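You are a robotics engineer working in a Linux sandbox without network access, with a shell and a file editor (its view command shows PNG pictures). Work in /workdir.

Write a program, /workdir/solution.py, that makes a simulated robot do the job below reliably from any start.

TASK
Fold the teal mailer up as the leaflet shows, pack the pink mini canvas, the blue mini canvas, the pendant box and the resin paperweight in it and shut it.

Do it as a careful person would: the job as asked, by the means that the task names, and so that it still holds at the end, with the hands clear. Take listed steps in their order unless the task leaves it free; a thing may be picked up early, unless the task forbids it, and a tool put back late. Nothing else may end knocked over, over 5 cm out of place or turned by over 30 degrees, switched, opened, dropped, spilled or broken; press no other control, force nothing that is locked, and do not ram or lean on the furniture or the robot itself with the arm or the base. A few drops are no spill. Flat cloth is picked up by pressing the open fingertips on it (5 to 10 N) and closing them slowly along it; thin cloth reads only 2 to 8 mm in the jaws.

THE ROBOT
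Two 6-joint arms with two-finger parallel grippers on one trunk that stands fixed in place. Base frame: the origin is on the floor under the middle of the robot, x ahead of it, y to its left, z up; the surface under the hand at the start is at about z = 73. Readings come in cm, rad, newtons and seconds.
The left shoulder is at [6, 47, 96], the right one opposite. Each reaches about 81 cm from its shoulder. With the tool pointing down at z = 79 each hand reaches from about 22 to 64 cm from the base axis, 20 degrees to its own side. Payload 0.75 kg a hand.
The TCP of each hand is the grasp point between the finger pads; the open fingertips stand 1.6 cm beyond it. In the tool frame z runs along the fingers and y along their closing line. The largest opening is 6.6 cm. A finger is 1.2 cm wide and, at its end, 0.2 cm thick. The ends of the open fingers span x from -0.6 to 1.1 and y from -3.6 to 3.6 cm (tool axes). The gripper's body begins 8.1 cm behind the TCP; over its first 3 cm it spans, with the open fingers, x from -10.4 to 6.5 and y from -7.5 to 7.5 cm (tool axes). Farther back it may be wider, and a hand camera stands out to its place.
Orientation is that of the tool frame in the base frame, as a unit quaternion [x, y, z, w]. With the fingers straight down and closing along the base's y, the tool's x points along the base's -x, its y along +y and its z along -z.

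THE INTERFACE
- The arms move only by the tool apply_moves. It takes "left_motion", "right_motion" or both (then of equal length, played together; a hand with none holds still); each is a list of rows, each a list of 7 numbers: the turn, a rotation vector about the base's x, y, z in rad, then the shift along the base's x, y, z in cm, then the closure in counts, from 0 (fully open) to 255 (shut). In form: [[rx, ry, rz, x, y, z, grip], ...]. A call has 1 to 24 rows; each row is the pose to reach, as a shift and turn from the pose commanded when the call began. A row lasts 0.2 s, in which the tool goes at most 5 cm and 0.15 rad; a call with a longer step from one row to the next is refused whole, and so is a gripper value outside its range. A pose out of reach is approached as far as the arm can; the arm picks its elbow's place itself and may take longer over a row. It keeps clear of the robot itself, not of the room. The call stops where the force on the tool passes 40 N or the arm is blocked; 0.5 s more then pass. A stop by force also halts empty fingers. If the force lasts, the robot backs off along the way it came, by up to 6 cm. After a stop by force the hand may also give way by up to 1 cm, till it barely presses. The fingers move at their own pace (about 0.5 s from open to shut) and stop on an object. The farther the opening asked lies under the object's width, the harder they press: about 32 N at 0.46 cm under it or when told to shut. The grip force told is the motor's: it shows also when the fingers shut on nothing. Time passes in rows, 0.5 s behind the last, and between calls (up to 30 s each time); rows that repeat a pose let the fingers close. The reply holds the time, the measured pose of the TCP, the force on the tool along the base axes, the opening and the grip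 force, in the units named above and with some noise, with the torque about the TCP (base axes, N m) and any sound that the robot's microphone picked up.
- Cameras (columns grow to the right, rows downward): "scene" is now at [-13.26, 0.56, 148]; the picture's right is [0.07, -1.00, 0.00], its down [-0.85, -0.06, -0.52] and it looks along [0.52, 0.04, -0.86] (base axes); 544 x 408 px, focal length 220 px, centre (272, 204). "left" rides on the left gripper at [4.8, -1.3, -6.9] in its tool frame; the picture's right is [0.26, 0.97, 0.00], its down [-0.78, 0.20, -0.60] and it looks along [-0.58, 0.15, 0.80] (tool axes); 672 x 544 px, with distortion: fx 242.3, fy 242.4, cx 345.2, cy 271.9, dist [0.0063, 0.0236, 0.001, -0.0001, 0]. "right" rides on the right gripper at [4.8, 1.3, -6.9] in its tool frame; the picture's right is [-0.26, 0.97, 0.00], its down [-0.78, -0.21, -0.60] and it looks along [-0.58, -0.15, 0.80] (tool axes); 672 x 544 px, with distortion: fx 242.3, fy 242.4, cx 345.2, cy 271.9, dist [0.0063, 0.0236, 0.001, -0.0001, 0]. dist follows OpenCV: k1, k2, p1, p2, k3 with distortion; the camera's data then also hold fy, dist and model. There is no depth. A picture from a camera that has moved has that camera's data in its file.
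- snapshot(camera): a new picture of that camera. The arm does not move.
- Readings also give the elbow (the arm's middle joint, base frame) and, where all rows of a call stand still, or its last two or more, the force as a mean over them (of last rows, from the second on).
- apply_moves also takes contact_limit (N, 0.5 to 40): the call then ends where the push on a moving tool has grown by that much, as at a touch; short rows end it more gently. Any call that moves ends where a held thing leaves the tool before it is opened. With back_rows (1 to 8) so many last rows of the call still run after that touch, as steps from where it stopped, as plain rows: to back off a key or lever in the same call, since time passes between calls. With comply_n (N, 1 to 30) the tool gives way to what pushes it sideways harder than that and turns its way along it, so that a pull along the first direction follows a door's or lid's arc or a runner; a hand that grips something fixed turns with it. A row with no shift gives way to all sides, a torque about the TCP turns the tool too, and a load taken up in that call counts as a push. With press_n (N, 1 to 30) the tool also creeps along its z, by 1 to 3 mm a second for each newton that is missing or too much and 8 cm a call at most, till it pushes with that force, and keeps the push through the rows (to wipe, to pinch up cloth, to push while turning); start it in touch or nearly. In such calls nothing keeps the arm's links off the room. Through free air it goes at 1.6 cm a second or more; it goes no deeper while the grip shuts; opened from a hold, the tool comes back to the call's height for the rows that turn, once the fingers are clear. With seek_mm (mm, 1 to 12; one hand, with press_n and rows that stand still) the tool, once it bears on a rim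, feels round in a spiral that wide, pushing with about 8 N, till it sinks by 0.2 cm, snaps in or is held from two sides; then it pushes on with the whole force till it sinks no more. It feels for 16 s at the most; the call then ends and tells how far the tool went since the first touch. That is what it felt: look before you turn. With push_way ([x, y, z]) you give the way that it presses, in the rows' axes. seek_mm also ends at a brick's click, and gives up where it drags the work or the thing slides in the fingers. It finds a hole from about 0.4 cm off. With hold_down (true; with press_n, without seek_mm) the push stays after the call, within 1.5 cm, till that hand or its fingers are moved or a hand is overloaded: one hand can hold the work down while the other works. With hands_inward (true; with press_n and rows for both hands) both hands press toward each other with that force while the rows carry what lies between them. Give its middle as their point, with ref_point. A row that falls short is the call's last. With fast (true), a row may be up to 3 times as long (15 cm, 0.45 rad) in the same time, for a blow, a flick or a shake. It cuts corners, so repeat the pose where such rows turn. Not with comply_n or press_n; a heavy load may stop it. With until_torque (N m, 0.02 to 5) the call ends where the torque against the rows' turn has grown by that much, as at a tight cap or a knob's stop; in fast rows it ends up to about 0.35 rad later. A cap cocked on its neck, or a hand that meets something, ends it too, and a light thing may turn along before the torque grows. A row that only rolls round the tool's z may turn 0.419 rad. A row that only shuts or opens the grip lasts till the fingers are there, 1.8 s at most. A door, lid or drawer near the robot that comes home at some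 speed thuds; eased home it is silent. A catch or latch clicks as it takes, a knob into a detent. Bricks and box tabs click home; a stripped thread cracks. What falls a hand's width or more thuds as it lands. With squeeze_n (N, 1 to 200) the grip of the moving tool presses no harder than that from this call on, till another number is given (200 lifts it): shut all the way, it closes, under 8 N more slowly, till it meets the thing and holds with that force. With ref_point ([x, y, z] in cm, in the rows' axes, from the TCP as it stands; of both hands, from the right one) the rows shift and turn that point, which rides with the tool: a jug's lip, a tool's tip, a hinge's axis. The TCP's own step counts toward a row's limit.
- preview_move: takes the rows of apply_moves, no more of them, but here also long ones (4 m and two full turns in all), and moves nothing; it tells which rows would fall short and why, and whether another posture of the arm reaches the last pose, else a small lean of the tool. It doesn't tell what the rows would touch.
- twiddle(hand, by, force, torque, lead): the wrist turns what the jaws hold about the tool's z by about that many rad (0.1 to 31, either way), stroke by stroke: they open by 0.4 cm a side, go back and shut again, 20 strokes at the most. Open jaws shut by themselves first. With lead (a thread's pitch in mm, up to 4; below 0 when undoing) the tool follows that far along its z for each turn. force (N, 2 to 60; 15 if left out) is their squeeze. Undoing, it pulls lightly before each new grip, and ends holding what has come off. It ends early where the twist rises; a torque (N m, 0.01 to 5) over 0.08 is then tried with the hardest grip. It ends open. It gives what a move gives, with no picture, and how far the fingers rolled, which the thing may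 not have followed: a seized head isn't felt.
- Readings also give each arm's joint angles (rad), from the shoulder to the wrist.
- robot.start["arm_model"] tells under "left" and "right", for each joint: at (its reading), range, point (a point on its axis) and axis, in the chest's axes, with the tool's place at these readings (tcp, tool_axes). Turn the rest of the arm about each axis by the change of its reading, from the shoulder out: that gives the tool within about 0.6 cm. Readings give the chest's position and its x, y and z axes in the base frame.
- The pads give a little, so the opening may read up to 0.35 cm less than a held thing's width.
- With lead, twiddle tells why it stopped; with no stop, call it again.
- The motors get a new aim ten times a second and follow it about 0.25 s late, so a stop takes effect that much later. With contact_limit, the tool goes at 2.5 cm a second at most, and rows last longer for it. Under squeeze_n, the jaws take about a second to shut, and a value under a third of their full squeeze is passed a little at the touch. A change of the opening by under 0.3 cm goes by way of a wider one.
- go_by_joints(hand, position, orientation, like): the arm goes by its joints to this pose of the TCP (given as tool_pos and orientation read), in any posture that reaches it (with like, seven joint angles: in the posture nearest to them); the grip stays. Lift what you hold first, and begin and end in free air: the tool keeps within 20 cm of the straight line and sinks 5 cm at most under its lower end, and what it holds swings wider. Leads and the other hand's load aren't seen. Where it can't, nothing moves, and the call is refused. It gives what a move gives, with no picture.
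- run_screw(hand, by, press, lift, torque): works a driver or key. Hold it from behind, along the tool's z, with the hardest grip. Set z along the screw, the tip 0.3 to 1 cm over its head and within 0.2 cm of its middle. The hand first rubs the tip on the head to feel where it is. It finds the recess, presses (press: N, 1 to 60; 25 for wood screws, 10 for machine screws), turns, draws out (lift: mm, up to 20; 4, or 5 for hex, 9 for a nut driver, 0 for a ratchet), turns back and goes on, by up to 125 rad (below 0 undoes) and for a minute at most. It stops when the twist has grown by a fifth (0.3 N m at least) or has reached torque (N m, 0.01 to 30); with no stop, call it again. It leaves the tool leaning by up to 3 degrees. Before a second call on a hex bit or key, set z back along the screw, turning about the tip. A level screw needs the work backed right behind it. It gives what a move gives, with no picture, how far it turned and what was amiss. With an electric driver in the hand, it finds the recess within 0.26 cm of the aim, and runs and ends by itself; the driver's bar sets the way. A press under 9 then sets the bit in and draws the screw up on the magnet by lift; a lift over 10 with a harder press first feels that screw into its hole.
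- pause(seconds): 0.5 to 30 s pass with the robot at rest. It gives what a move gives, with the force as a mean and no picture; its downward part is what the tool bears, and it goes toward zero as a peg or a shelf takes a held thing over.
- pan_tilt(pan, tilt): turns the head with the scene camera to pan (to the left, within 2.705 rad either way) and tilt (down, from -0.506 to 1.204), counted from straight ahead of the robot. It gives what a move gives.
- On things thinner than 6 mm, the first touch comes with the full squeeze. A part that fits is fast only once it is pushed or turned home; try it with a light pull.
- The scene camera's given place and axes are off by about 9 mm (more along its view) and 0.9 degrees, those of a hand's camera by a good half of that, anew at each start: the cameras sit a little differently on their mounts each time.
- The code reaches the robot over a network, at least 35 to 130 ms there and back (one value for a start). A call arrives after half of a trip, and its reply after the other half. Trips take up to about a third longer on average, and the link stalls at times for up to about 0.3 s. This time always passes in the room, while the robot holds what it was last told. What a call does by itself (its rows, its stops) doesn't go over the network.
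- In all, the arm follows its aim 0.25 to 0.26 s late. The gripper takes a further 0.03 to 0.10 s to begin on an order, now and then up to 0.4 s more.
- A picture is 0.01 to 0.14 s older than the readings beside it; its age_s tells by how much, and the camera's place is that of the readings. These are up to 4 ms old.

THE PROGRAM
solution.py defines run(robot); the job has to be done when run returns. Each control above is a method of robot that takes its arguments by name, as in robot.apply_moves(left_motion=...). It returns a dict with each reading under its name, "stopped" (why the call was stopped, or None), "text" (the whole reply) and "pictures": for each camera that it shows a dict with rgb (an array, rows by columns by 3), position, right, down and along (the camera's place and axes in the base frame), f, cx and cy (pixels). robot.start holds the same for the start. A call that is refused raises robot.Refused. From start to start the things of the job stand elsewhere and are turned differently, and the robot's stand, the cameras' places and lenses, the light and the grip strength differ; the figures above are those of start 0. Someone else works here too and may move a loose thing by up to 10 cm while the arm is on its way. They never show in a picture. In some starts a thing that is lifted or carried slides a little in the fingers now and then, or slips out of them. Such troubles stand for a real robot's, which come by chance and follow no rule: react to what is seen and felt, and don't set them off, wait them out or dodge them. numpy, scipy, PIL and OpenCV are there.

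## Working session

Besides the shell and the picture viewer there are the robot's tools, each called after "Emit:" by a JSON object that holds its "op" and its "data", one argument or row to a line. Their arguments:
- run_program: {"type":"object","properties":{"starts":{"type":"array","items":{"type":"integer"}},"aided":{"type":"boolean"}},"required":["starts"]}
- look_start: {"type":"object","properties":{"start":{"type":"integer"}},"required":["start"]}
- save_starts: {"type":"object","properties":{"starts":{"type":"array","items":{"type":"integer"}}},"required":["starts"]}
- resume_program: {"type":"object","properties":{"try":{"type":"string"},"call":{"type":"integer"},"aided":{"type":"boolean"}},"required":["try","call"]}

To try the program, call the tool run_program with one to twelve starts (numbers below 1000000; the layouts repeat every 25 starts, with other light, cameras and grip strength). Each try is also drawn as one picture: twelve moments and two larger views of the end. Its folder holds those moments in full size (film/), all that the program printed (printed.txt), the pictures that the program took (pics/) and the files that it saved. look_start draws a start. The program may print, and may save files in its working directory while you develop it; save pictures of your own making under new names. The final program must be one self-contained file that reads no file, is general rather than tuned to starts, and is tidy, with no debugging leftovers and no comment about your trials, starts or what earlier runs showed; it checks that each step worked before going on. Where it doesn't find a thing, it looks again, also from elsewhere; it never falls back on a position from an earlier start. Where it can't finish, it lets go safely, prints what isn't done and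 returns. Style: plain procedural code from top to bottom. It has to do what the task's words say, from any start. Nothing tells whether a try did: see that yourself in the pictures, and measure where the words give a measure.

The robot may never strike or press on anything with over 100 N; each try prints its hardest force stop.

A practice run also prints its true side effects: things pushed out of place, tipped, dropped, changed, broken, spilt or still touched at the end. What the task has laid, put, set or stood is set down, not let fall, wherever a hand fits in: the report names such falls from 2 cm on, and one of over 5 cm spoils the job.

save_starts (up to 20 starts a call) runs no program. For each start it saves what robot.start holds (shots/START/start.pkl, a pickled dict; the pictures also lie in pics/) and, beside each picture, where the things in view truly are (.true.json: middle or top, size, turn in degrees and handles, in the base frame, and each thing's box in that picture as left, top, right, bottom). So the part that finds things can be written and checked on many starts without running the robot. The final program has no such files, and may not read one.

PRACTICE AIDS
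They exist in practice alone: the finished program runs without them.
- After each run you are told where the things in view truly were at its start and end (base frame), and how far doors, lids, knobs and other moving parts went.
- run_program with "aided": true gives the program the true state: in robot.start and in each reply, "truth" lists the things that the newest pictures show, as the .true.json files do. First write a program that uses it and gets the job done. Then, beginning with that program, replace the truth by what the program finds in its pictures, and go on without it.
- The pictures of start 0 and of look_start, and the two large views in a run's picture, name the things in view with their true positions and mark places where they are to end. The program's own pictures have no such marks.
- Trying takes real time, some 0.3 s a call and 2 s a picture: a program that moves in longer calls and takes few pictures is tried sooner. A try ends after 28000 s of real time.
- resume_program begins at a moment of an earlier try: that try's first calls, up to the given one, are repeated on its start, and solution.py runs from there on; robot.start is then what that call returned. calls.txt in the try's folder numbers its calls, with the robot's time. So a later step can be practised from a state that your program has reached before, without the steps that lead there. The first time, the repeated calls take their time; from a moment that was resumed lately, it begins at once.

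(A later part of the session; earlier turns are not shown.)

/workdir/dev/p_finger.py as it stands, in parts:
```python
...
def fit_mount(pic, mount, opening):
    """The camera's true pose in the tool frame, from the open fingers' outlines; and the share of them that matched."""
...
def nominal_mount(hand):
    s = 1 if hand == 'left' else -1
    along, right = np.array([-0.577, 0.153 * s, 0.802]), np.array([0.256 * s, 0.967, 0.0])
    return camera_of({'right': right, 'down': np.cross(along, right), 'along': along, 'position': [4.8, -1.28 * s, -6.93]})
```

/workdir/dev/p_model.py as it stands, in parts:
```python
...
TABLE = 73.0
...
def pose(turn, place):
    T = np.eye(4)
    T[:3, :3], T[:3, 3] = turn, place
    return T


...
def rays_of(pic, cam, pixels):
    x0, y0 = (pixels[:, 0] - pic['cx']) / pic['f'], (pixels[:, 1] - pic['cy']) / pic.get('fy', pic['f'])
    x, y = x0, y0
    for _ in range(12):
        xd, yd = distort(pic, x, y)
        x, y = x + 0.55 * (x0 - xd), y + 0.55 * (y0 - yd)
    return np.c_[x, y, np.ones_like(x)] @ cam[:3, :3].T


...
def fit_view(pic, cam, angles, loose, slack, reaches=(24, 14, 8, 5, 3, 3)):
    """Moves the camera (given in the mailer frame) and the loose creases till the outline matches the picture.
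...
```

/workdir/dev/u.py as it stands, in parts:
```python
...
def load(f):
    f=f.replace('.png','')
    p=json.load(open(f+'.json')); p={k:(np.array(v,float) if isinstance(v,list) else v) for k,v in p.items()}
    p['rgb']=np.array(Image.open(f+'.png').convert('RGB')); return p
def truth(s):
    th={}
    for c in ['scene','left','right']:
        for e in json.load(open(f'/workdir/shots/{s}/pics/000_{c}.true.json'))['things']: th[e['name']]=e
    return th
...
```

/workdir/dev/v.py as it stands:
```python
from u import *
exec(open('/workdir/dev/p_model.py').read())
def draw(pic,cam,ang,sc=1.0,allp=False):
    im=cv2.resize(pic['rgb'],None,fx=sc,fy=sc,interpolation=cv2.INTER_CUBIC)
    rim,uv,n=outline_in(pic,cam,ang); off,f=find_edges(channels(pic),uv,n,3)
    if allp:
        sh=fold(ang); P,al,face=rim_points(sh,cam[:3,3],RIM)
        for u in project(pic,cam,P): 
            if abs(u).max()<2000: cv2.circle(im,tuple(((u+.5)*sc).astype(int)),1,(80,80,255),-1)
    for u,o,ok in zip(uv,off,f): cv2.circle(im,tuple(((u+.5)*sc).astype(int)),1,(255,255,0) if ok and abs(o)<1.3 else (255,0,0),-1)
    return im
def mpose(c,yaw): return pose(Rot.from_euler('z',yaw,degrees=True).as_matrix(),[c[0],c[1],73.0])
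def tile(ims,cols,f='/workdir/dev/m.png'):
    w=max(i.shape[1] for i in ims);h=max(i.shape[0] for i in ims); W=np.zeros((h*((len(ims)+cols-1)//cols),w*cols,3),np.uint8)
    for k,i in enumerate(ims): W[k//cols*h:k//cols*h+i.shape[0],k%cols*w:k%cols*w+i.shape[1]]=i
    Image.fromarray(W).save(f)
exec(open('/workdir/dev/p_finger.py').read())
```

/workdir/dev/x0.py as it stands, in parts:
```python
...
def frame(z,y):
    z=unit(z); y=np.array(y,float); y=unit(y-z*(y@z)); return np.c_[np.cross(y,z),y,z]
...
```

Emit:
{"op": "run_program", "data": {
  "starts": [11,6],
  "aided": true
}}

```text
start 11: the program ran to its end; ended at 70 s after 81 calls; force stops 0; side effects: none; picture: runs/005_start11/film.png
truly, at the start (base frame, cm): teal mailer middle [41.8, 14.4, 73.1], turned -1.0 degrees; pink mini canvas middle [46.4, -20.9, 74.9], turned 169.0 degrees; teal mailer inside top [41.8, 14.8, 73.3], turned -1.0 degrees; blue mini canvas middle [38.4, -19.3, 74.9], turned 162.0 degrees; pendant box middle [43.6, -31.5, 75.0], turned 159.0 degrees; resin paperweight middle [35.5, -29.9, 75.0], turned 165.0 degrees; order board middle [41.0, -25.7, 73.5], turned 165.0 degrees; teal mailer left front ear middle [29.6, 5.9, 73.1], turned to -0.0 degrees (shut 90.0, open 0.0); teal mailer front wall middle [41.7, 5.6, 73.1], turned to 0.0 degrees (shut 90.0, open 0.0); teal mailer left outer wall middle [29.1, 14.5, 73.1], turned to -0.0 degrees (shut 90.0, open 0.0); teal mailer left wall top middle [25.9, 14.6, 73.1], turned to 0.0 degrees (shut 90.0, open 0.0); teal mailer left inner wall middle [22.7, 14.6, 73.1], turned to 0.0 degrees (shut 90.0, open 0.0); teal mailer right front ear middle [53.8, 5.6, 73.1], turned to -0.0 degrees (shut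 90.0, open 0.0); teal mailer left back ear middle [29.8, 23.2, 73.1], turned to 0.0 degrees (shut 90.0, open 0.0); teal mailer back wall middle [41.9, 23.2, 73.1], turned to -0.0 degrees (shut 90.0, open 0.0); teal mailer right outer wall middle [54.6, 14.3, 73.1], turned to -0.0 degrees (shut 90.0, open 0.0)
truly, at the end (base frame, cm): teal mailer middle [41.8, 14.4, 73.1], turned -1.0 degrees; pink mini canvas middle [46.4, -20.9, 74.9], turned 169.0 degrees; teal mailer inside top [41.8, 14.8, 73.3], turned -1.0 degrees; blue mini canvas middle [38.4, -19.3, 74.9], turned 162.0 degrees; pendant box middle [43.6, -31.5, 75.0], turned 159.0 degrees; resin paperweight middle [35.5, -29.9, 75.0], turned 165.0 degrees; teal mailer left back ear middle [29.8, 23.2, 73.1], turned to 0.0 degrees (shut 90.0, open 0.0); teal mailer back wall middle [41.9, 23.2, 73.1], turned to -0.0 degrees (shut 90.0, open 0.0); teal mailer left outer wall middle [29.1, 14.5, 73.1], turned to -0.0 degrees (shut 90.0, open 0.0); teal mailer left wall top middle [25.9, 14.6, 73.1], turned to 0.0 degrees (shut 90.0, open 0.0); teal mailer left lid wing middle [31.2, 32.1, 73.1], turned to 0.0 degrees (shut 90.0, open 0.0); teal mailer lid middle [42.0, 31.8, 73.1], turned to -0.0 degrees (shut 90.0, open 0.0); teal mailer left inner wall middle [22.7, 14.6, 73.1], turned to 0.0 degrees (shut 90.0, open 0.0); teal mailer left front ear middle [29.6, 5.9, 73.1], turned to -0.0 degrees (shut 90.0, open 0.0); teal mailer front wall middle [41.7, 5.6, 73.1], turned to 0.0 degrees (shut 90.0, open 0.0); teal mailer right back ear middle [54.0, 22.9, 73.1], turned to 0.0 degrees (shut 90.0, open 0.0)
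truly, parts that move: teal mailer left front ear turns from 90 (shut) to 0 (open) degrees: -0 at the start, -0 to -0 on the way, -0 at the end; teal mailer front wall turns from 90 (shut) to 0 (open) degrees: 0 at the start, 0 to 0 on the way, 0 at the end; teal mailer left outer wall turns from 90 (shut) to 0 (open) degrees: -0 at the start, -0 to -0 on the way, -0 at the end; teal mailer left wall top turns from 90 (shut) to 0 (open) degrees: 0 at the start, 0 to 0 on the way, 0 at the end; teal mailer left inner wall turns from 90 (shut) to 0 (open) degrees: 0 at the start, 0 to 0 on the way, 0 at the end; teal mailer right front ear turns from 90 (shut) to 0 (open) degrees: -0 at the start, -0 to -0 on the way, -0 at the end; teal mailer left back ear turns from 90 (shut) to 0 (open) degrees: 0 at the start, 0 to 0 on the way, 0 at the end; teal mailer back wall turns from 90 (shut) to 0 (open) degrees: -0 at the start, -0 to -0 on the way, -0 at the end

start 6: the program ran to its end; ended at 71 s after 81 calls; force stops 0; side effects: none; picture: runs/005_start6/film.png
truly, at the start (base frame, cm): teal mailer middle [44.5, 20.7, 73.1], turned -18.0 degrees; pink mini canvas middle [48.0, -24.7, 74.9], turned 126.0 degrees; teal mailer inside top [44.7, 21.0, 73.3], turned -18.0 degrees; blue mini canvas middle [43.3, -18.1, 74.9], turned 119.0 degrees; pendant box middle [38.7, -30.6, 75.0], turned 116.0 degrees; resin paperweight middle [33.9, -23.9, 75.0], turned 122.0 degrees; order board middle [40.8, -24.5, 73.5], turned 122.0 degrees; teal mailer left front ear middle [30.3, 16.3, 73.1], turned to -0.0 degrees (shut 90.0, open 0.0); teal mailer front wall middle [41.8, 12.3, 73.1], turned to 0.0 degrees (shut 90.0, open 0.0); teal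 mailer left outer wall middle [32.4, 24.7, 73.1], turned to -0.0 degrees (shut 90.0, open 0.0); teal mailer left wall top middle [29.4, 25.7, 73.1], turned to 0.0 degrees (shut 90.0, open 0.0); teal mailer left inner wall middle [26.4, 26.7, 73.1], turned to 0.0 degrees (shut 90.0, open 0.0); teal mailer right front ear middle [53.3, 8.6, 73.1], turned to -0.0 degrees (shut 90.0, open 0.0); teal mailer left back ear middle [35.8, 32.7, 73.1], turned to 0.0 degrees (shut 90.0, open 0.0); teal mailer back wall middle [47.3, 29.0, 73.1], turned to -0.0 degrees (shut 90.0, open 0.0); teal mailer right outer wall middle [56.6, 16.6, 73.1], turned to -0.0 degrees (shut 90.0, open 0.0)
truly, at the end (base frame, cm): teal mailer middle [44.5, 20.7, 73.1], turned -18.0 degrees; pink mini canvas middle [48.0, -24.7, 74.9], turned 126.0 degrees; teal mailer inside top [44.7, 21.0, 73.3], turned -18.0 degrees; blue mini canvas middle [43.3, -18.1, 74.9], turned 119.0 degrees; pendant box middle [38.7, -30.6, 75.0], turned 116.0 degrees; resin paperweight middle [33.9, -23.9, 75.0], turned 122.0 degrees; teal mailer left outer wall middle [32.4, 24.7, 73.1], turned to -0.0 degrees (shut 90.0, open 0.0); teal mailer left front ear middle [30.3, 16.3, 73.1], turned to -0.0 degrees (shut 90.0, open 0.0); teal mailer left wall top middle [29.4, 25.7, 73.1], turned to 0.0 degrees (shut 90.0, open 0.0); teal mailer front wall middle [41.8, 12.3, 73.1], turned to 0.0 degrees (shut 90.0, open 0.0); teal mailer left inner wall middle [26.4, 26.7, 73.1], turned to 0.0 degrees (shut 90.0, open 0.0); teal mailer left back ear middle [35.8, 32.7, 73.1], turned to 0.0 degrees (shut 90.0, open 0.0); teal mailer back wall middle [47.3, 29.0, 73.1], turned to -0.0 degrees (shut 90.0, open 0.0);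 teal mailer left lid wing middle [39.8, 40.7, 73.1], turned to 0.0 degrees (shut 90.0, open 0.0); teal mailer right outer wall middle [56.6, 16.6, 73.1], turned to -0.0 degrees (shut 90.0, open 0.0); teal mailer right front ear middle [53.3, 8.6, 73.1], turned to -0.0 degrees (shut 90.0, open 0.0)
truly, parts that move: teal mailer left front ear turns from 90 (shut) to 0 (open) degrees: -0 at the start, -0 to -0 on the way, -0 at the end; teal mailer front wall turns from 90 (shut) to 0 (open) degrees: 0 at the start, 0 to 0 on the way, 0 at the end; teal mailer left outer wall turns from 90 (shut) to 0 (open) degrees: -0 at the start, -0 to -0 on the way, -0 at the end; teal mailer left wall top turns from 90 (shut) to 0 (open) degrees: 0 at the start, 0 to 0 on the way, 0 at the end; teal mailer left inner wall turns from 90 (shut) to 0 (open) degrees: 0 at the start, 0 to 0 on the way, 0 at the end; teal mailer right front ear turns from 90 (shut) to 0 (open) degrees: -0 at the start, -0 to -0 on the way, -0 at the end; teal mailer left back ear turns from 90 (shut) to 0 (open) degrees: 0 at the start, 0 to 0 on the way, 0 at the end; teal mailer back wall turns from 90 (shut) to 0 (open) degrees: -0 at the start, -0 to -0 on the way, -0 at the end
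```

```bash
cd /workdir; ls -la --time-style=full-iso runs/ runs/*/log.pkl
```

```text
-rw-r--r-- 1 agent agent 35141740 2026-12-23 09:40:18.648240800 +0000 runs/005_start11/log.pkl
-rw-r--r-- 1 agent agent 35141740 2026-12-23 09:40:27.860241188 +0000 runs/005_start6/log.pkl

runs/:
total 24
drwxr-xr-x 6 agent agent 4096 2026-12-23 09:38:19.072235756 +0000 .
drwxr-xr-x 7 agent agent 4096 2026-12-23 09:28:59.332212147 +0000 ..
drwxr-xr-x 4 agent agent 4096 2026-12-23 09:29:23.944213186 +0000 003_start16
drwxr-xr-x 4 agent agent 4096 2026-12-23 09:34:30.116226099 +0000 004_start11
drwxr-xr-x 4 agent agent 4096 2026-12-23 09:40:30.212241288 +0000 005_start11
drwxr-xr-x 4 agent agent 4096 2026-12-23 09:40:38.012241617 +0000 005_start6
```

```bash
cd /workdir/dev; cat > p_arm.py <<'E'
# ---------------------------------------------------------------- the arm's geometry
JOINTS = [0, 1, 3, 4, 5, 6]


def arm_chain(model, chest):
    """Joint readings, points, axes and limits, and the tool's pose at these readings, in the base frame."""
    u, _, vt = np.linalg.svd(np.array(model['tool_axes'], float).T)
    axes = np.array(model['axis'], float)[JOINTS]
    return {'at': np.array(model['at'])[JOINTS], 'points': np.array(model['point'])[JOINTS] + chest,
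            'axes': axes / np.linalg.norm(axes, axis=1)[:, None], 'range': np.array(model['range'])[JOINTS],
            'tool': pose(u @ vt, np.array(model['tcp']) + chest)}


def forward(chain, q):
    """The tool's pose at the joint angles q, and the joints' axes and points."""
    T, axes, points = np.eye(4), [], []
    for axis, point, angle in zip(chain['axes'], chain['points'], q - chain['at']):
        axes.append(T[:3, :3] @ axis)
        points.append(T[:3, :3] @ point + T[:3, 3])
        turn = cv2.Rodrigues(axis * angle)[0]
        T = T @ pose(turn, point - turn @ point)
    return T @ chain['tool'], np.array(axes), np.array(points)


def jacobian(T, axes, points):
    return np.r_[axes.T, np.cross(axes, T[:3, 3] - points).T]


def gap(goal, T):
    """The turn and the shift that take T to the goal."""
    return np.r_[Rot.from_matrix(goal[:3, :3] @ T[:3, :3].T).as_rotvec(), goal[:3, 3] - T[:3, 3]]


def inverse(chain, goal, q):
    """Joint angles near q for a pose, and by how many cm they miss it."""
    weight = np.array([20, 20, 20, 1, 1, 1.0])
    for _ in range(40):
        T, axes, points = forward(chain, q)
        e, J = gap(goal, T) * weight, jacobian(T, axes, points) * weight[:, None]
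        if np.linalg.norm(e) < 2e-3:
            break
        dq = np.linalg.solve(J.T @ J + 0.3 * np.eye(6), J.T @ e)
        q = np.clip(q + dq / max(1, np.abs(dq).max() / 0.3), chain['range'][:, 0], chain['range'][:, 1])
    return q, np.linalg.norm(e)
E
cat >> v.py <<'E'
exec(open('/workdir/dev/p_arm.py').read())
E
cat > t3.py <<'E'
from v import *
from scipy.optimize import least_squares
allD={}
for s in (11,6):
    am,log=pickle.load(open(f'../runs/005_start{s}/log.pkl','rb')); ch=arm_chain(am['left'],np.array([0,0,96.]))
    m=truth(s)['teal mailer']; M=mpose(m['centre'],m['yaw'])
    ms=[fit_mount(e['pic'],nominal_mount('left'),6.6) for e in log[::6]]
    print(np.array([np.r_[q,np.degrees(gap(m,nominal_mount('left'))[:3]),m[:3,3],(np.linalg.inv(m)@[0.35,3.3,1.64,1])[:3]] for m,q in ms]))
    mount=max(ms,key=lambda x:x[1])[0]; D=[]
    for e in log:
        r=e['r']; q=np.array(r['left_joint angles'])[JOINTS]; T=pose(Rot.from_quat(r['left_orientation']).as_matrix(),r['left_tool_pos'])
        qc,_=inverse(ch,pose(e['cmd'][1],e['cmd'][0]),q); line=f"q{q} lag{np.degrees(q-qc).round(1)} fk{np.linalg.norm(gap(T,forward(ch,q)[0])[3:]):.2f}"
        if e['pic'] is not None:
            c2,a,n,tot=fit_view(e['pic'],np.linalg.inv(M)@T@mount,{},{},[.07,.07,.07,2.5,2.5,1.5],(40,30,20,12,8,5,3,3))
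            Tt=M@c2@np.linalg.inv(mount); g=gap(Tt,T); line+=f" {n}/{tot} dr{np.degrees(g[:3]).round(1)} dp{g[3:]}"
            if n>60: D.append((q,Tt,T,q-qc))
        if s==11: print(line)
    allD[s]=(ch,D)
pickle.dump(allD,open('post.pkl','wb'))
E
python3 t3.py
```

```text
[[ 1.    0.19 -0.14 -0.06  5.2  -1.94 -7.18  3.85 -0.43 10.66]
 [ 1.    0.18 -0.14 -0.09  5.2  -1.94 -7.17  3.85 -0.43 10.66]
 [ 1.    0.19 -0.15 -0.08  5.2  -1.94 -7.18  3.85 -0.43 10.66]
 [ 0.99  0.19 -0.14 -0.07  5.2  -1.94 -7.18  3.85 -0.43 10.66]
 [ 1.    0.15 -0.14 -0.11  5.2  -1.95 -7.18  3.85 -0.43 10.67]
 [ 1.    0.2  -0.14 -0.04  5.2  -1.93 -7.18  3.84 -0.43 10.66]
 [ 0.96  0.19 -0.13 -0.08  5.2  -1.94 -7.18  3.85 -0.43 10.66]
 [ 1.    0.2  -0.14 -0.06  5.2  -1.94 -7.18  3.85 -0.43 10.67]]
q[ 0.77  0.31  1.71 -0.    1.14  0.77] lag[ 0.3  0.6 -0.2 -0.2  0.6 -0.1] fk0.04 286/359 dr[-0.2  1.2 -1.1] dp[ 0.05 -0.09  0.11]
q[0.77 0.34 1.76 0.   1.02 0.77] lag[ 0.1 -1.8  0.1  0.1  0.6 -0.1] fk0.05 277/355 dr[-0.2  1.1 -1. ] dp[0.03 0.08 0.07]
q[0.78 0.52 1.48 0.   1.13 0.78] lag[-0.2 -2.1  2.4  0.1 -1.  -0.1] fk0.09
q[ 0.68  0.27  1.85  0.02  1.05 -0.11] lag[-0.6  0.6 -0.2  1.4  1.1 -1.2] fk0.03 266/339 dr[-0.6  1.  -0.9] dp[ 0.02  0.02 -0.06]
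q[ 0.68  0.3   1.9   0.02  0.94 -0.12] lag[-0.6 -1.8 -0.3  1.4  1.8 -1.6] fk0.02 247/318 dr[-0.6  0.9 -0.9] dp[0.06 0.03 0.07]
q[ 0.71  0.3   1.91  0.02  0.93 -0.09] lag[-1.  -1.3 -0.4  1.4  1.7 -2. ] fk0.02
q[ 0.56  0.35  1.69  0.03  1.13 -1.02] lag[-0.5 -0.9 -0.1  1.8  2.2 -1.3] fk0.06 222/341 dr[-0.9  1.  -0.8] dp[-0.03 -0.07 -0.02]
q[ 0.56  0.41  1.72  0.03  1.02 -1.03] lag[-0.6 -1.  -1.   1.8  2.8 -1.6] fk0.04 202/333 dr[-1.1  1.  -1. ] dp[-0.   -0.05  0.08]
q[ 0.61  0.37  1.86  0.03  0.96 -0.98] lag[-1.1  1.1 -0.8  1.8  2.4 -2.2] fk0.03
q[ 0.59  0.53  1.39  0.02  1.25 -1.77] lag[-0.1  0.  -1.2  1.   3.2 -0.2] fk0.04 233/307 dr[-1.1  1.5 -1.1] dp[-0.07 -0.02 -0.06]
q[ 0.59  0.58  1.43  0.02  1.16 -1.77] lag[-0.1 -0.2 -1.7  1.   3.6 -0.4] fk0.04 193/273 dr[-1.1  1.2 -1.1] dp[-0.05 -0.    0.07]
q[ 0.51  0.77  1.1   0.01  1.31 -1.84] lag[-0.3 -0.2 -0.7  0.8  3.1 -0.2] fk0.05
q[ 0.6   0.68  1.2  -0.01  1.33 -2.53] lag[-0.   3.1 -2.9 -0.5  3.7  0.6] fk0.05 218/308 dr[-0.9  1.7 -1.1] dp[-0.08  0.02 -0.08]
q[ 0.61  0.68  1.25 -0.01  1.24 -2.53] lag[ 0.1  0.2 -2.6 -0.5  4.3  0.6] fk0.05 201/306 dr[-0.8  1.6 -1.4] dp[-0.08 -0.02  0.02]
q[ 0.63  0.69  1.24 -0.01  1.24 -2.5 ] lag[ 0.1  0.4 -1.9 -0.5  3.8  0.4] fk0.05
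q[ 0.57  0.77  1.14  0.24  1.64 -1.04] lag[-0.4  1.2 -1.3  0.6  2.1 -0.5] fk0.07 170/269 dr[-1.9  0.9 -1.5] dp[ 0.08 -0.07  0.21]
q[ 0.57  0.8   1.18  0.25  1.56 -1.05] lag[-0.4 -0.4 -0.9  1.   2.4 -0.1] fk0.06 176/254 dr[-1.9  1.1 -1.3] dp[ 0.02 -0.05  0.2 ]
q[ 0.56  0.8   1.25  0.25  1.53 -1.07] lag[-0.4  2.  -1.2  1.1  2.5 -0.1] fk0.03
q[ 0.79  0.37  1.84 -0.43  0.71 -0.48] lag[-1.1  1.1 -1.   4.3  1.6 -4.4] fk0.04 180/256 dr[-0.   1.4 -0.5] dp[ 0.1   0.25 -0.16]<string>:110: RuntimeWarning: overflow encountered in multiply
<string>:112: RuntimeWarning: overflow encountered in multiply
<string>:112: RuntimeWarning: invalid value encountered in add
<string>:84: RuntimeWarning: invalid value encountered in cast
<string>:85: RuntimeWarning: invalid value encountered in cast
Traceback (most recent call last):
  File "/workdir/dev/t3.py", line 14, in <module>
    c2,a,n,tot=fit_view(e['pic'],np.linalg.inv(M)@T@mount,{},{},[.07,.07,.07,2.5,2.5,1.5],(40,30,20,12,8,5,3,3))
               ~~~~~~~~^^^^^^^^^^^^^^^^^^^^^^^^^^^^^^^^^^^^^^^^^^^^^^^^^^^^^^^^^^^^^^^^^^^^^^^^^^^^^^^^^^^^^^^^^
  File "<string>", line 211, in fit_view
  File "<string>", line 175, in outline_in
  File "<string>", line 86, in cast
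IndexError: index -9223372036854775808 is out of bounds for axis 0 with size 900
```

```bash
cd /workdir/dev; python3 - <<'E'
s=open('p_model.py').read()
s=s.replace("""    x, y = x0, y0
    for _ in range(12):""","""    x0, y0 = np.clip(x0, -2.2, 2.2), np.clip(y0, -2.2, 2.2)
    x, y = x0, y0
    for _ in range(12):""")
open('p_model.py','w').write(s)
s=open('t3.py').read()
s=s.replace("""line=f"q{q} lag{np.degrees(q-qc).round(1)} fk{np.linalg.norm(gap(T,forward(ch,q)[0])[3:]):.2f}\"""","""gg=gap(T,pose(e['cmd'][1],e['cmd'][0])); line=f"lag{np.degrees(q-qc).round(1)} e{np.degrees(gg[:3]).round(1)}{gg[3:].round(1)}\"""")
s=s.replace("if s==11: print(line)","if e['pic'] is not None and (s==6 or len(D)>12): print(line)").replace("    print(np.array([np.r_","    (np.array([np.r_")
open('t3.py','w').write(s)
E
python3 t3.py
```

```text
lag[-1.1  1.1 -1.   4.3  1.6 -4.4] e[1.  3.3 0.1][-0.2  0.5 -0.8] 180/256 dr[-0.   1.4 -0.5] dp[ 0.1   0.25 -0.16]
lag[-1.  -1.6 -0.4  4.7  1.4 -5.2] e[-0.7  1.5 -0.1][0.  0.3 1.1] 166/243 dr[ 0.3  1.  -0.5] dp[0.16 0.28 0.01]
lag[-0.4  0.5 -0.   1.   0.9 -1.1] e[-0.3  0.9 -0.5][-0.2  0.1 -0.2] 146/199 dr[-0.5 -0.5 -1.1] dp[ 0.14 -0.13 -0.  ]
lag[-0.4 -1.5  0.4  1.   1.5 -0.8] e[-1.2  0.4 -0.4][-0.2  0.   1.2] 135/199 dr[-1.1 -0.1 -1. ] dp[ 0.26 -0.02  0.22]
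lag[-0.7 -0.  -0.1  1.3  0.1 -1.3] e[-0.8  1.4  0.4][-0.   0.1 -0. ] 270/355 dr[-0.7  1.9 -0.6] dp[ 0.03  0.02 -0.11]
lag[-0.6 -2.1  0.3  1.2  0.8 -1.4] e[-1.5  0.4  0.4][0.  0.1 1.3] 266/352 dr[-0.2  1.8 -0.5] dp[0.01 0.08 0.08]
lag[ 0.1 -2.3  2.   0.3 -1.1 -1. ] e[-1.2  0.2 -1.2][-0.4  0.1  0.8] 110/191 dr[-0.3  2.5 -0.3] dp[ 0.04  0.13 -0.01]
lag[ 0.1 -2.5  1.6  0.4 -0.6 -0.7] e[-1.3 -0.  -0.6][-0.2 -0.   1.1] 130/201 dr[-0.   1.8 -0.4] dp[-0.07  0.16  0.02]
lag[ 0.2 -0.4  0.8  0.   0.   0.2] e[ 0.2  0.4 -0.2][-0.5  0.1 -0. ] 183/217 dr[-0.7 -0.3 -0.9] dp[0.32 0.13 0.11]
lag[ 0.  -2.   1.1  0.7  0.2 -0.5] e[-1.  -0.6  0.1][-0.2 -0.   1.2] 171/206 dr[-1.2 -0.4 -0.7] dp[0.44 0.09 0.3 ]
lag[ 0.2  0.8  1.  -2.5  0.1  2.8] e[1.7 0.9 0.6][-0.5  0.7 -1.2] 241/339 dr[ 0.3  0.7 -0.5] dp[ 0.22  0.43 -0.16]
lag[ 0.2 -2.   0.4 -4.2  1.   4.1] e[ 0.  -1.   0.5][0.  0.2 1.3] 216/316 dr[ 0.6  0.6 -0.5] dp[0.33 0.52 0.04]
lag[ 0.6 -2.   1.7 -0.6 -0.8  0.1] e[-0.3 -1.1 -0.7][-0.4  0.1  0.8] 171/232 dr[-1.   1.5 -1. ] dp[-0.01 -0.01 -0.03]
lag[ 0.4 -2.3  1.5 -0.6 -0.1  0.3] e[-0.3 -1.1 -0.5][-0.3  0.1  1.2] 169/223 dr[-0.6  1.9 -0.9] dp[0.01 0.1  0.14]
lag[ 0.4 -0.6  0.2 -1.4  1.5  0.7] e[ 1.8 -0.2 -0.2][-0.4  0.5  0.4] 312/407 dr[-0.2  1.8 -1.4] dp[-0.21  0.31 -0.1 ]
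lag[ 0.5 -0.8 -0.5 -1.5  1.5  1.1] e[ 1.1 -0.9  0. ][-0.1  0.   0.9] 287/427 dr[-0.2  1.5 -1.2] dp[-0.11  0.27  0.06]
lag[ 0.  -1.6  1.5  0.6 -0.5  0.5] e[-0.5 -0.2  0.8][-0.3  0.   0.7] 333/438 dr[-1.4  1.  -1.2] dp[ 0.08 -0.03  0.14]
lag[-0.1 -2.   1.1  0.5 -0.1  0.2] e[-0.8 -0.6  0.5][-0.1 -0.1  1.2] 318/414 dr[-1.5  1.1 -1.2] dp[ 0.1  -0.02  0.18]
lag[-0.4  0.3  0.3  0.4  0.3 -0.6] e[0.3 0.9 0. ][-0.1  0.3 -0.3] 281/357 dr[-0.4  1.2 -1.2] dp[ 0.05  0.05 -0.02]
lag[-0.4 -2.1  0.5  0.2  0.2 -0.5] e[-1.  -0.8  0.1][0.1 0.2 1.2] 274/354 dr[-0.2  1.1 -1. ] dp[0.03 0.09 0.1 ]
lag[ 0.3  0.6 -0.1 -0.   0.3  0.4] e[0.6 0.6 0.1][-0.3 -0.1 -0.4] 295/411 dr[0.8 0.1 6.5] dp[ 0.03  0.04 -0.26]
lag[-0.  -1.9  0.5 -0.   0.3  0.1] e[-0.8 -0.8 -0. ][-0.1  0.   1.1] 274/391 dr[0.5 0.2 6.5] dp[ 0.08  0.03 -0.19]
lag[-0.3  0.8 -0.1  1.3  0.7 -0.8] e[-0.   1.7  0.2][-0.3  0.1 -0.5] 254/316 dr[ 0.7 -0.1  6.5] dp[ 0.02 -0.04 -0.19]
lag[-0.5 -1.7  0.3  1.3  0.8 -1.2] e[-1.1  0.2  0.1][-0.1  0.1  1. ] 233/306 dr[0.5 0.  6.5] dp[ 0.03 -0.02 -0.18]
lag[-0.3 -0.3 -0.4  1.4  2.  -0.9] e[-0.4  1.7  0.2][-0.4  0.   0.5] 201/265 dr[ 0.5 -0.2  6.4] dp[-0.07 -0.08 -0.14]
lag[-0.4 -0.5 -1.3  1.4  2.5 -1.2] e[-0.6  1.2 -0.2][ 0.  -0.1  0.9] 174/256 dr[ 0.5 -0.   6.6] dp[-0.04 -0.07 -0.14]
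lag[-0.1  0.4 -1.3  0.6  3.1  0.1] e[0.9 2.1 0.4][-0.5  0.1  0.3] 225/305 dr[ 0.3 -0.1  6.4] dp[-0.05 -0.04 -0.16]
lag[-0.1  0.3 -2.   0.6  3.5 -0. ] e[0.6 1.8 0.3][-0.2 -0.   0.7] 170/257 dr[ 0.3 -0.1  6.5] dp[-0.06 -0.02 -0.17]
lag[ 0.1  2.8 -2.5 -0.4  3.3  0.6] e[2.4 2.9 0.3][-0.2  0.2 -1.3] 175/231 dr[ 0.4 -0.2  6.5] dp[-0.11  0.04 -0.13]
lag[ 0.1  0.5 -2.6 -0.5  4.   0.5] e[ 1.5  1.3 -0. ][-0.1  0.   0.8] 161/237 dr[0.1 0.  6.7] dp[-0.08  0.1  -0.16]
lag[-0.3  1.3 -0.7  0.7  1.6 -0.1] e[ 0.5  2.2 -0.1][-0.4  0.2 -0.5] 155/188 dr[3.1 0.1 5.8] dp[-0.   -0.01 -0.14]
lag[-0.3 -0.7  0.   0.8  1.5  0.2] e[-0.1  1.2  0.4][-0.3  0.1  0.7] 138/169 dr[2.9 0.1 5.6] dp[ 0.01  0.   -0.12]
lag[-1.   1.1 -0.8  3.9  1.3 -4.2] e[ 0.8  3.  -0.1][-0.2  0.4 -0.8] 167/217 dr[-2.  -0.4  6.1] dp[ 0.05  0.11 -0.14]
lag[-0.8 -1.  -0.4  4.   0.9 -4.4] e[-0.5  1.4 -0.2][0.  0.1 0.7] 149/204 dr[-2.1 -0.2  6. ] dp[ 0.11  0.1  -0.12]
lag[-0.4  1.  -0.2  0.6  0.9 -0.8] e[ 0.2  1.2 -0.5][-0.1  0.2 -0.6] 107/167 dr[0.4 3.  5.8] dp[ 0.03 -0.03 -0.13]
lag[-0.4 -0.7 -0.1  0.8  1.4 -0.6] e[-1.   0.6 -0.3][-0.  -0.   0.8] 103/176 dr[0.5 3.2 5.6] dp[ 0.09 -0.02 -0.13]
lag[-0.7  0.2 -0.3  1.2  0.1 -1.6] e[-0.7  1.4  0. ][-0.   0.1 -0.1] 288/408 dr[ 0.9 -3.   5.8] dp[ 0.02 -0.02 -0.12]
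lag[-0.6 -1.7  0.   1.1  0.7 -1.8] e[-1.2  0.6  0.1][0.1 0.1 1. ] 272/387 dr[ 0.7 -3.   5.8] dp[ 0.02 -0.01 -0.13]
lag[ 0.1 -1.9  2.   0.4 -1.2 -0.8] e[-1.1  0.3 -0.9][-0.4  0.2  0.5] 183/248 dr[ 0.8 -3.8  5.4] dp[-0.01 -0.05 -0.09]
lag[ 0.1 -1.9  1.5  0.5 -0.4 -0.5] e[-0.8  0.1 -0.3][-0.4  0.1  0.7] 188/238 dr[ 0.7 -3.8  5.4] dp[-0.   -0.03 -0.07]
lag[ 0.1  0.1  0.3  0.4  0.2 -0.1] e[-0.1  0.4  0.1][-0.2  0.  -0.1] 175/181 dr[0.2 4.4 4.8] dp[ 0.21  0.02 -0.03]
lag[ 0.  -1.4  0.6  0.7  0.5 -0.4] e[-1.  -0.3 -0. ][-0.1 -0.1  0.9] 147/150 dr[0.3 4.3 4.8] dp[ 0.16 -0.01 -0.06]
lag[ 0.1  0.9  1.  -1.6  0.   2. ] e[1.6 1.  0.5][-0.5  0.7 -1.3] 263/383 dr[-1.5  2.2  5.8] dp[ 0.16  0.14 -0.2 ]
lag[ 0.2 -1.4  0.5 -3.7  0.6  3.9] e[ 0.  -0.8  0.5][-0.   0.2  0.8] 226/351 dr[-1.7  2.4  5.6] dp[ 0.14  0.15 -0.23]
lag[ 0.6 -1.5  1.4 -0.5 -0.6  0.3] e[ 0.  -0.9 -0.6][-0.4  0.   0.5] 230/291 dr[ 2.7 -1.8  5.9] dp[ 0.03  0.1  -0.2 ]
lag[ 0.5 -1.7  0.6 -0.5  0.1  0.2] e[-0.3 -1.1 -0.6][-0.1 -0.1  1. ] 224/290 dr[ 2.6 -1.7  5.9] dp[ 0.05  0.11 -0.18]
lag[ 0.5 -0.5  0.5 -1.1  1.2  0.8] e[ 1.6  0.2 -0.1][-0.5  0.3  0.2] 244/370 dr[0.2 0.  6.6] dp[ 0.06  0.14 -0.17]
lag[ 0.6 -0.4 -0.9 -1.3  1.4  1. ] e[ 1.1 -0.6 -0.2][-0.1 -0.1  0.7] 221/370 dr[0.  0.2 6.7] dp[ 0.04  0.18 -0.16]
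lag[-0.1 -1.5  1.8  0.5 -0.8  0.5] e[-0.3 -0.2  1. ][-0.3  0.1  0.5] 289/449 dr[3.5 0.5 5.4] dp[ 0.04  0.04 -0.17]
lag[-0.1 -1.6  0.8  0.5 -0.3  0.5] e[-0.7 -0.5  0.9][-0.  -0.1  0.9] 238/391 dr[3.4 0.3 5.4] dp[ 0.03  0.06 -0.15]
lag[-0.3  0.4  0.2  0.5  0.3 -0.6] e[ 0.3  1.  -0.1][-0.1  0.2 -0.4] 291/406 dr[ 0.7 -0.   6.5] dp[ 0.05  0.02 -0.22]
lag[-0.1 -1.7  0.3  0.3  0.3 -0.6] e[-1.  -0.7 -0.2][0.  0.  1.1] 275/390 dr[0.6 0.3 6.5] dp[ 0.06  0.03 -0.22]
```

```bash
cd /workdir/dev; cat > p_head.py <<'E'
import cv2
import numpy as np
from scipy.spatial.transform import Rotation as Rot

HANDS = ('left', 'right')
UP = np.array([0.0, 0.0, 1.0])
S = {}


E
cat > p_move.py <<'E'
# ---------------------------------------------------------------- moving the hands
def unit(v):
    return np.array(v, float) / np.linalg.norm(v)


def turn_about(axis, degrees):
    return cv2.Rodrigues(unit(axis) * np.radians(degrees))[0]


def frame(along, closing):
    """A tool orientation with the fingers along one direction, closing as nearly as can be along another."""
    z = unit(along)
    y = unit(closing - z * (np.array(closing) @ z))
    return np.c_[np.cross(y, z), y, z]


def counts(opening):
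    return int(np.clip(round(255 * (1 - opening / 6.6)), 0, 255))


def note(reply):
    if 'left_tool_pos' in reply:
        S['now'] = reply
    return reply


def read_pose(hand):
    return pose(Rot.from_quat(S['now'][hand + '_orientation']).as_matrix(), S['now'][hand + '_tool_pos'])


def true_pose(hand):
    """The reading, corrected by what the hand's camera has shown."""
    T = read_pose(hand)
    return pose(T[:3, :3] @ S['twist'][hand], T[:3, 3] + S['shift'][hand])


def joints(hand):
    return np.array(S['now'][hand + '_joint angles'])[JOINTS]


def rows_through(hand, way, step, turn):
    """Poses a row apart from where the hand is through the way's (pose, grip) points."""
    T, out = true_pose(hand), []
    for goal, grip in way:
        g = gap(goal, T)
        n = int(max(np.linalg.norm(g[3:]) / step, np.linalg.norm(g[:3]) / turn)) + 1
        S['grip'][hand] = S['grip'][hand] if grip is None else grip
        out += [(pose(cv2.Rodrigues(g[:3] * i / n)[0] @ T[:3, :3], T[:3, 3] + g[3:] * i / n), S['grip'][hand]) for i in range(1, n + 1)]
        T = goal
    return out


def move(hand, way, step=4.0, turn=0.14, **options):
    """Takes the hand through the way. The rows count from its measured pose, so a lag is made up."""
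    rows, origin = rows_through(hand, way, step, turn), true_pose(hand)
    for i in range(0, len(rows), 24):
        part = rows[i:i + 24]
        reply = note(S['robot'].apply_moves(**{hand + '_motion': [[*map(float, gap(T, origin)), grip] for T, grip in part]}, **options))
        origin = part[-1][0]
        if reply['stopped']:
            break
    return reply


def settle(hand, goal, near=0.15, tries=3):
    """Corrects the hand's pose in free air till it is near the goal."""
    for _ in range(tries):
        g = gap(goal, true_pose(hand))
        if np.linalg.norm(g[3:]) < near and np.linalg.norm(g[:3]) < 0.15 * near:
            break
        move(hand, [(goal, None)])
    return np.linalg.norm(gap(goal, true_pose(hand))[3:])


def shove(hand, shift, rows=1, grip=None, **options):
    """Shifts the hand's command, whatever its lag."""
    S['grip'][hand] = S['grip'][hand] if grip is None else grip
    motion = [[0, 0, 0, *map(float, np.array(shift) * (i + 1) / rows), S['grip'][hand]] for i in range(rows)]
    return note(S['robot'].apply_moves(**{hand + '_motion': motion}, **options))


def tip_of(finger=0, opening=6.6):
    """A fingertip in the tool frame: finger is -1 or 1 for one of them, 0 for the middle between them."""
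    return np.array([0.36, finger * opening / 2, 1.64])


def at(point, turn, tip):
    """The tool's pose that puts the tip at a point, both point and turn being given in the mailer frame."""
    return S['mailer'] @ pose(turn, np.array(point, float) - turn @ tip)


def where(hand, tip):
    """The tip's place in the mailer frame."""
    return (np.linalg.inv(S['mailer']) @ true_pose(hand) @ [*tip, 1])[:3]


def snapshot(camera):
    return note(S['robot'].snapshot(camera=camera))['pictures'][camera]


def flat_pose(x, y, yaw):
    return pose(turn_about(UP, yaw), [x, y, TABLE])


def yaw_of(T):
    return np.degrees(np.arctan2(T[1, 0], T[0, 0]))


def begin(robot):
    S.update(robot=robot, now=robot.start, grip={h: 0 for h in HANDS}, twist={h: np.eye(3) for h in HANDS},
             shift={h: np.zeros(3) for h in HANDS}, angles={}, mount={})
    S['chain'] = {h: arm_chain(robot.start['arm_model'][h], np.array(robot.start['chest position'])) for h in HANDS}
    for hand in HANDS:
        S['mount'][hand] = fit_mount(robot.start['pictures'][hand], nominal_mount(hand), robot.start[hand + '_grip_width'])[0]


E
cat > dbg.py <<'E'
import pickle
np.set_printoptions(precision=2,suppress=True,linewidth=200)
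TR={}
_note=note
def note(r):
    for e in r.get('truth',[]): TR[e['name']]=e
    if 'truth' in r: S['truth']=r['truth']
    return _note(r)
SHORT={'front wall':'front','back wall':'back','lid':'lid','tuck flap':'tuck'}
for _s,_S in (('left','L'),('right','R')):
    for _a,_b in (('front ear','fear'),('back ear','bear'),('outer wall','outer'),('wall top','top'),('inner wall','inner'),('lid wing','wing')): SHORT[_s+' '+_a]=_b+_S
def tangles(cur=True):
    return {SHORT[e['name'][12:]]:e['now'] for e in (S.get('truth',[]) if cur else TR.values()) if 'now' in e}
def angs():
    m=TR.get('teal mailer'); s='' if m is None else f"{m['centre']} y{m['yaw']:.0f} t{m['tilt']} "
    return s+' '.join(f"{n}={a:.0f}" for n,a in sorted(tangles().items()) if abs(a)>=0.5)
def extra(r):
    return [l[:150] for l in r['text'].split('\n') if not any(l.startswith(k) for k in ('t:','left_','right_','chest','head','left joints','right joints','stops so'))]
def show(tag,h,tip=None):
    r=S['now']; tip=tip_of() if tip is None else tip
    print(f"{tag} {h[0]} {where(h,tip)} F{np.array(r[h+'_ft_force']).round(0)} w{r[h+'_grip_width']:.1f}/{r[h+'_grip_force']:.0f} | {angs()}",*extra(r))
def true_mailer():
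    m=TR['teal mailer']; S['mailer']=flat_pose(*m['centre'][:2],m['yaw'])
def calib(h,wide=True):
    """hand errors from a picture, with the mailer's true pose"""
    pic=snapshot(h); true_mailer(); S['angles'].update(tangles()); M=S['mailer']
    c,a,n,tot=fit_view(pic,np.linalg.inv(M)@true_pose(h)@S['mount'][h],S['angles'],{},[.07,.07,.07,2.5,2.5,1.5] if wide else [.02,.02,.02,.7,.7,.5],(40,30,20,12,8,5,3,3) if wide else (16,8,5,3,3))
    T=M@c@np.linalg.inv(S['mount'][h]); R=read_pose(h)
    if n>40: S['twist'][h]=R[:3,:3].T@T[:3,:3]; S['shift'][h]=T[:3,3]-R[:3,3]
    print('calib',h,n,tot,np.degrees(Rot.from_matrix(S['twist'][h]).as_rotvec()),S['shift'][h])
def sd(a): return np.sin(np.radians(a))
def cd(a): return np.cos(np.radians(a))
E
cat > mk.sh <<'E'
#!/bin/bash
cd /workdir/dev; cat p_head.py p_model.py p_finger.py p_arm.py p_move.py dbg.py "$@" > ../solution.py; python3 -m py_compile ../solution.py; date
E
cat > last.sh <<'E'
#!/bin/bash
cd /workdir; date; d=$(ls -d runs/* | tail -1); echo $d; head -${1:-0} $d/printed.txt
E
chmod +x *.sh
cat > e3.py <<'E'
def run(robot):
    begin(robot); note(robot.start); true_mailer()
    RL=frame([0,-sd(35),-cd(35)],[1,0,0]); RR=frame([0,cd(32),-sd(32)],[0,0,1]); B=tip_of(-1)
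    move('left',[(at([0,14,14],RL,tip_of()),0)]); calib('left')
    move('right',[(at([-4,-14,8],RR,B),0)]); calib('right')
    g=at([-4,-12.8,1],RR,B); move('right',[(g,0)]); settle('right',g); calib('right',False); show('pre','right',B)
    down=dict(press_n=2,push_way=[0,0,-1])
    shove('right',[0,0,0],8,**down); show('touch','right',B); calib('right',False); show('touch','right',B)
    Y=S['mailer'][:3,1]
    for i in range(3):
        shove('right',Y*0.8,3,**down); show('slide','right',B)
    snapshot('right'); snapshot('left'); true_mailer()
    g=at([-4,-13.5,1.5],RR,B); move('right',[(g,0)]); settle('right',g)
    g=at([0,3,1.3],RL,tip_of()); move('left',[(g,0)]); settle('left',g)
    shove('left',[0,0,0],8,press_n=5,push_way=[0,0,-1],hold_down=True); show('hold','left'); true_mailer()
    g=at([-4,-12.8,1],RR,B); move('right',[(g,0)]); settle('right',g)
    shove('right',[0,0,0],8,**down); show('touch','right',B)
    for i in range(4):
        shove('right',Y*0.6,3,**down); show('slide','right',B)
    snapshot('right'); snapshot('left')
    for i in range(5):
        shove('right',UP*0.6+Y*0.1,3); show('lift','right',B)
    snapshot('right'); snapshot('left')
    for top in (45,90,120):
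        for a in range(30,top+1,15):
            move('right',[(at([-4,-5.9-4.5*cd(a)+0.3,4.5*sd(a)],frame([0,cd(40),-sd(40)],[0,0,1]),B),0)],step=0.7); show(f'a{a}','right',B)
        snapshot('left')
        move('right',[(at([-4,-10.5,1.5],RR,B),0)],step=1); show('rel','right',B)
    note(robot.pause(seconds=10)); show('rel','right',B)
E
./mk.sh e3.py
```

```text
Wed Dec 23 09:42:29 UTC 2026
```

Emit:
{"op": "run_program", "data": {
  "starts": [11],
  "aided": true
}}

```text
start 11: the program ran to its end; ended at 71 s after 61 calls; force stops 0; side effects: mailer is still touched; picture: runs/006_start11/film.png
truly, at the start (base frame, cm): teal mailer middle [41.8, 14.4, 73.1], turned -1.0 degrees; pink mini canvas middle [46.4, -20.9, 74.9], turned 169.0 degrees; teal mailer inside top [41.8, 14.8, 73.3], turned -1.0 degrees; blue mini canvas middle [38.4, -19.3, 74.9], turned 162.0 degrees; pendant box middle [43.6, -31.5, 75.0], turned 159.0 degrees; resin paperweight middle [35.5, -29.9, 75.0], turned 165.0 degrees; order board middle [41.0, -25.7, 73.5], turned 165.0 degrees; teal mailer left front ear middle [29.6, 5.9, 73.1], turned to -0.0 degrees (shut 90.0, open 0.0); teal mailer front wall middle [41.7, 5.6, 73.1], turned to 0.0 degrees (shut 90.0, open 0.0); teal mailer left outer wall middle [29.1, 14.5, 73.1], turned to -0.0 degrees (shut 90.0, open 0.0); teal mailer left wall top middle [25.9, 14.6, 73.1], turned to 0.0 degrees (shut 90.0, open 0.0); teal mailer left inner wall middle [22.7, 14.6, 73.1], turned to 0.0 degrees (shut 90.0, open 0.0); teal mailer right front ear middle [53.8, 5.6, 73.1], turned to -0.0 degrees (shut 90.0, open 0.0); teal mailer left back ear middle [29.8, 23.2, 73.1], turned to 0.0 degrees (shut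 90.0, open 0.0); teal mailer back wall middle [41.9, 23.2, 73.1], turned to -0.0 degrees (shut 90.0, open 0.0); teal mailer right outer wall middle [54.6, 14.3, 73.1], turned to -0.0 degrees (shut 90.0, open 0.0)
truly, at the end (base frame, cm): teal mailer middle [42.7, 17.3, 73.1], turned -2.0 degrees; pink mini canvas middle [46.4, -20.9, 74.9], turned 169.0 degrees; teal mailer inside top [42.7, 17.7, 73.3], turned -2.0 degrees; blue mini canvas middle [38.4, -19.3, 74.9], turned 162.0 degrees; pendant box middle [43.6, -31.5, 75.0], turned 159.0 degrees; resin paperweight middle [35.5, -29.9, 75.0], turned 165.0 degrees; teal mailer front wall middle [42.4, 8.6, 73.5], turned to 6.8 degrees (shut 90.0, open 0.0); teal mailer back wall middle [43.0, 26.1, 73.2], turned to 0.0 degrees (shut 90.0, open 0.0); teal mailer left front ear middle [30.3, 9.1, 73.5], turned to 0.0 degrees (shut 90.0, open 0.0); teal mailer left outer wall middle [30.0, 17.7, 73.2], turned to 0.0 degrees (shut 90.0, open 0.0); teal mailer right outer wall middle [55.5, 16.9, 73.2], turned to 0.1 degrees (shut 90.0, open 0.0); teal mailer left back ear middle [30.9, 26.4, 73.2], turned to 0.3 degrees (shut 90.0, open 0.0); teal mailer right back ear middle [55.1, 25.6, 73.2], turned to 0.0 degrees (shut 90.0, open 0.0); teal mailer lid middle [43.3, 34.7, 73.2], turned to -0.0 degrees (shut 90.0, open 0.0); teal mailer left wall top middle [26.7, 17.8, 73.2], turned to -0.0 degrees (shut 90.0, open 0.0); teal mailer right front ear middle [54.5, 8.3, 73.5], turned to 0.0 degrees (shut 90.0, open 0.0)
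truly, parts that move: teal mailer left front ear turns from 90 (shut) to 0 (open) degrees: -0 at the start, -0 to -0 on the way, 0 at the end; teal mailer front wall turns from 90 (shut) to 0 (open) degrees: 0 at the start, 0 to 7.8 on the way, 6.8 at the end; teal mailer left outer wall turns from 90 (shut) to 0 (open) degrees: -0 at the start, -0 to 0.4 on the way, 0 at the end; teal mailer left wall top turns from 90 (shut) to 0 (open) degrees: 0 at the start, 0 to 0 on the way, -0 at the end; teal mailer left inner wall turns from 90 (shut) to 0 (open) degrees: 0 at the start, 0 to 0 on the way, -0 at the end; teal mailer right front ear turns from 90 (shut) to 0 (open) degrees: -0 at the start, -0 to -0 on the way, 0 at the end; teal mailer left back ear turns from 90 (shut) to 0 (open) degrees: 0 at the start, 0 to 0.3 on the way, 0.3 at the end; teal mailer back wall turns from 90 (shut) to 0 (open) degrees: -0 at the start, -0 to 0.1 on the way, 0 at the end
41.9, 15.7, 73.1] y-1 t0 
hold l [0.08 2.69 0.59] F[-9.  4. 11.] w6.6/0 | [42.1, 15.6, 73.1] y-1 t0 
touch r [ -3.99 -12.79   0.12] F[-10. -13.  12.] w6.5/0 | [42.2, 15.6, 73.1] y-1 t0 
slide r [ -3.85 -12.51   0.14] F[-10. -14.  10.] w6.6/0 | [42.2, 15.6, 73.1] y-1 t0 
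slide r [ -3.76 -12.01   0.15] F[-10. -15.  11.] w6.6/0 | [42.2, 15.6, 73.1] y-1 t0 
slide r [ -3.69 -11.53   0.15] F[-12. -21.  12.] w6.6/0 | [42.2, 15.6, 73.1] y-1 t0 
slide r [ -3.54 -11.29   0.15] F[-13. -26.  14.] w6.6/0 | [42.3, 15.8, 73.2] y-1 t0 
lift r [ -3.52 -11.27   0.14] F[ -6. -14.   7.] w6.6/0 | [42.4, 15.9, 73.1] y-1 t0 
lift r [ -3.53 -11.26   0.13] F[ -3. -13.   3.] w6.6/0 | [42.4, 15.9, 73.1] y-1 t0 
lift r [ -3.54 -11.27   0.14] F[ 3. -5. -4.] w6.6/0 | [42.4, 15.9, 73.1] y-1 t0 
lift r [ -3.73 -11.27   0.12] F[ 3. -4. -7.] w6.6/0 | [42.4, 15.9, 73.1] y-1 t0 
lift r [ -3.86 -11.28   0.29] F[  8.   0. -11.] w6.6/0 | [42.4, 15.9, 73.1] y-1 t0 front=1
a30 r [ -3.86 -10.54   0.85] F[ -2. -12.  -9.] w6.6/0 | [42.6, 16.5, 73.1] y-1 t0 front=8
a45 r [-4.85 -7.2   4.34] F[-1. -1. -7.] w6.6/0 | [42.7, 17.6, 73.1] y-2 t0 front=7
rel r [-3.71 -9.93  2.83] F[10. 12. -7.] w6.6/0 | [42.7, 17.5, 73.1] y-2 t0 front=7
a30 r [-4.15 -9.8   2.53] F[-5. -8. -0.] w6.6/0 | [42.7, 17.5, 73.1] y-2 t0 front=7
a45 r [-3.93 -8.71  3.67] F[ -7. -10.   3.] w6.6/0 | [42.7, 17.4, 73.1] y-2 t0 front=7
a60 r [-3.78 -7.61  4.73] F[-12. -15.   6.] w6.6/0 | [42.7, 17.4, 73.1] y-2 t0 front=7
a75 r [-3.82 -6.78  4.29] F[-12. -15.   4.] w6.6/0 | [42.7, 17.4, 73.1] y-2 t0 front=7
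a90 r [-3.96 -5.67  4.57] F[-13. -16.   6.] w6.6/0 | [42.7, 17.4, 73.1] y-2 t0 front=7
rel r [ -4.58 -10.21   0.12] F[10. 15. -9.] w6.5/0 | [42.7, 17.4, 73.1] y-2 t0 front=7
a30 r [ -4.28 -10.4    0.92] F[-0. -3. -7.] w6.6/0 | [42.7, 17.4, 73.1] y-2 t0 front=7
a45 r [-3.8  -8.72  3.  ] F[-1. -3. -7.] w6.6/0 | [42.7, 17.4, 73.1] y-2 t0 front=7
a60 r [-3.99 -7.77  3.88] F[ 2.  2. -8.] w6.6/0 | [42.7, 17.4, 73.1] y-2 t0 front=7
a75 r [-3.62 -6.52  5.47] F[-6. -8. -2.] w6.6/0 | [42.7, 17.4, 73.1] y-2 t0 front=7
a90 r [-3.73 -5.27  6.24] F[-14. -16.   6.] w6.6/0 | [42.7, 17.4, 73.1] y-2 t0 front=7
a105 r [-4.11 -4.42  4.34] F[-13. -17.   6.] w6.6/0 | [42.7, 17.4, 73.1] y-2 t0 front=7
a120 r [-3.88 -3.36  3.89] F[-15. -18.   7.] w6.6/0 | [42.7, 17.4, 73.1] y-2 t0 front=7
rel r [ -4.47 -10.5    0.12] F[10. 14. -9.] w6.6/0 | [42.7, 17.3, 73.1] y-2 t0 front=7
rel r [ -4.47 -10.7    0.21] F[ 3.  5. -4.] w6.6/0 | [42.7, 17.3, 73.1] y-2 t0 front=7
```

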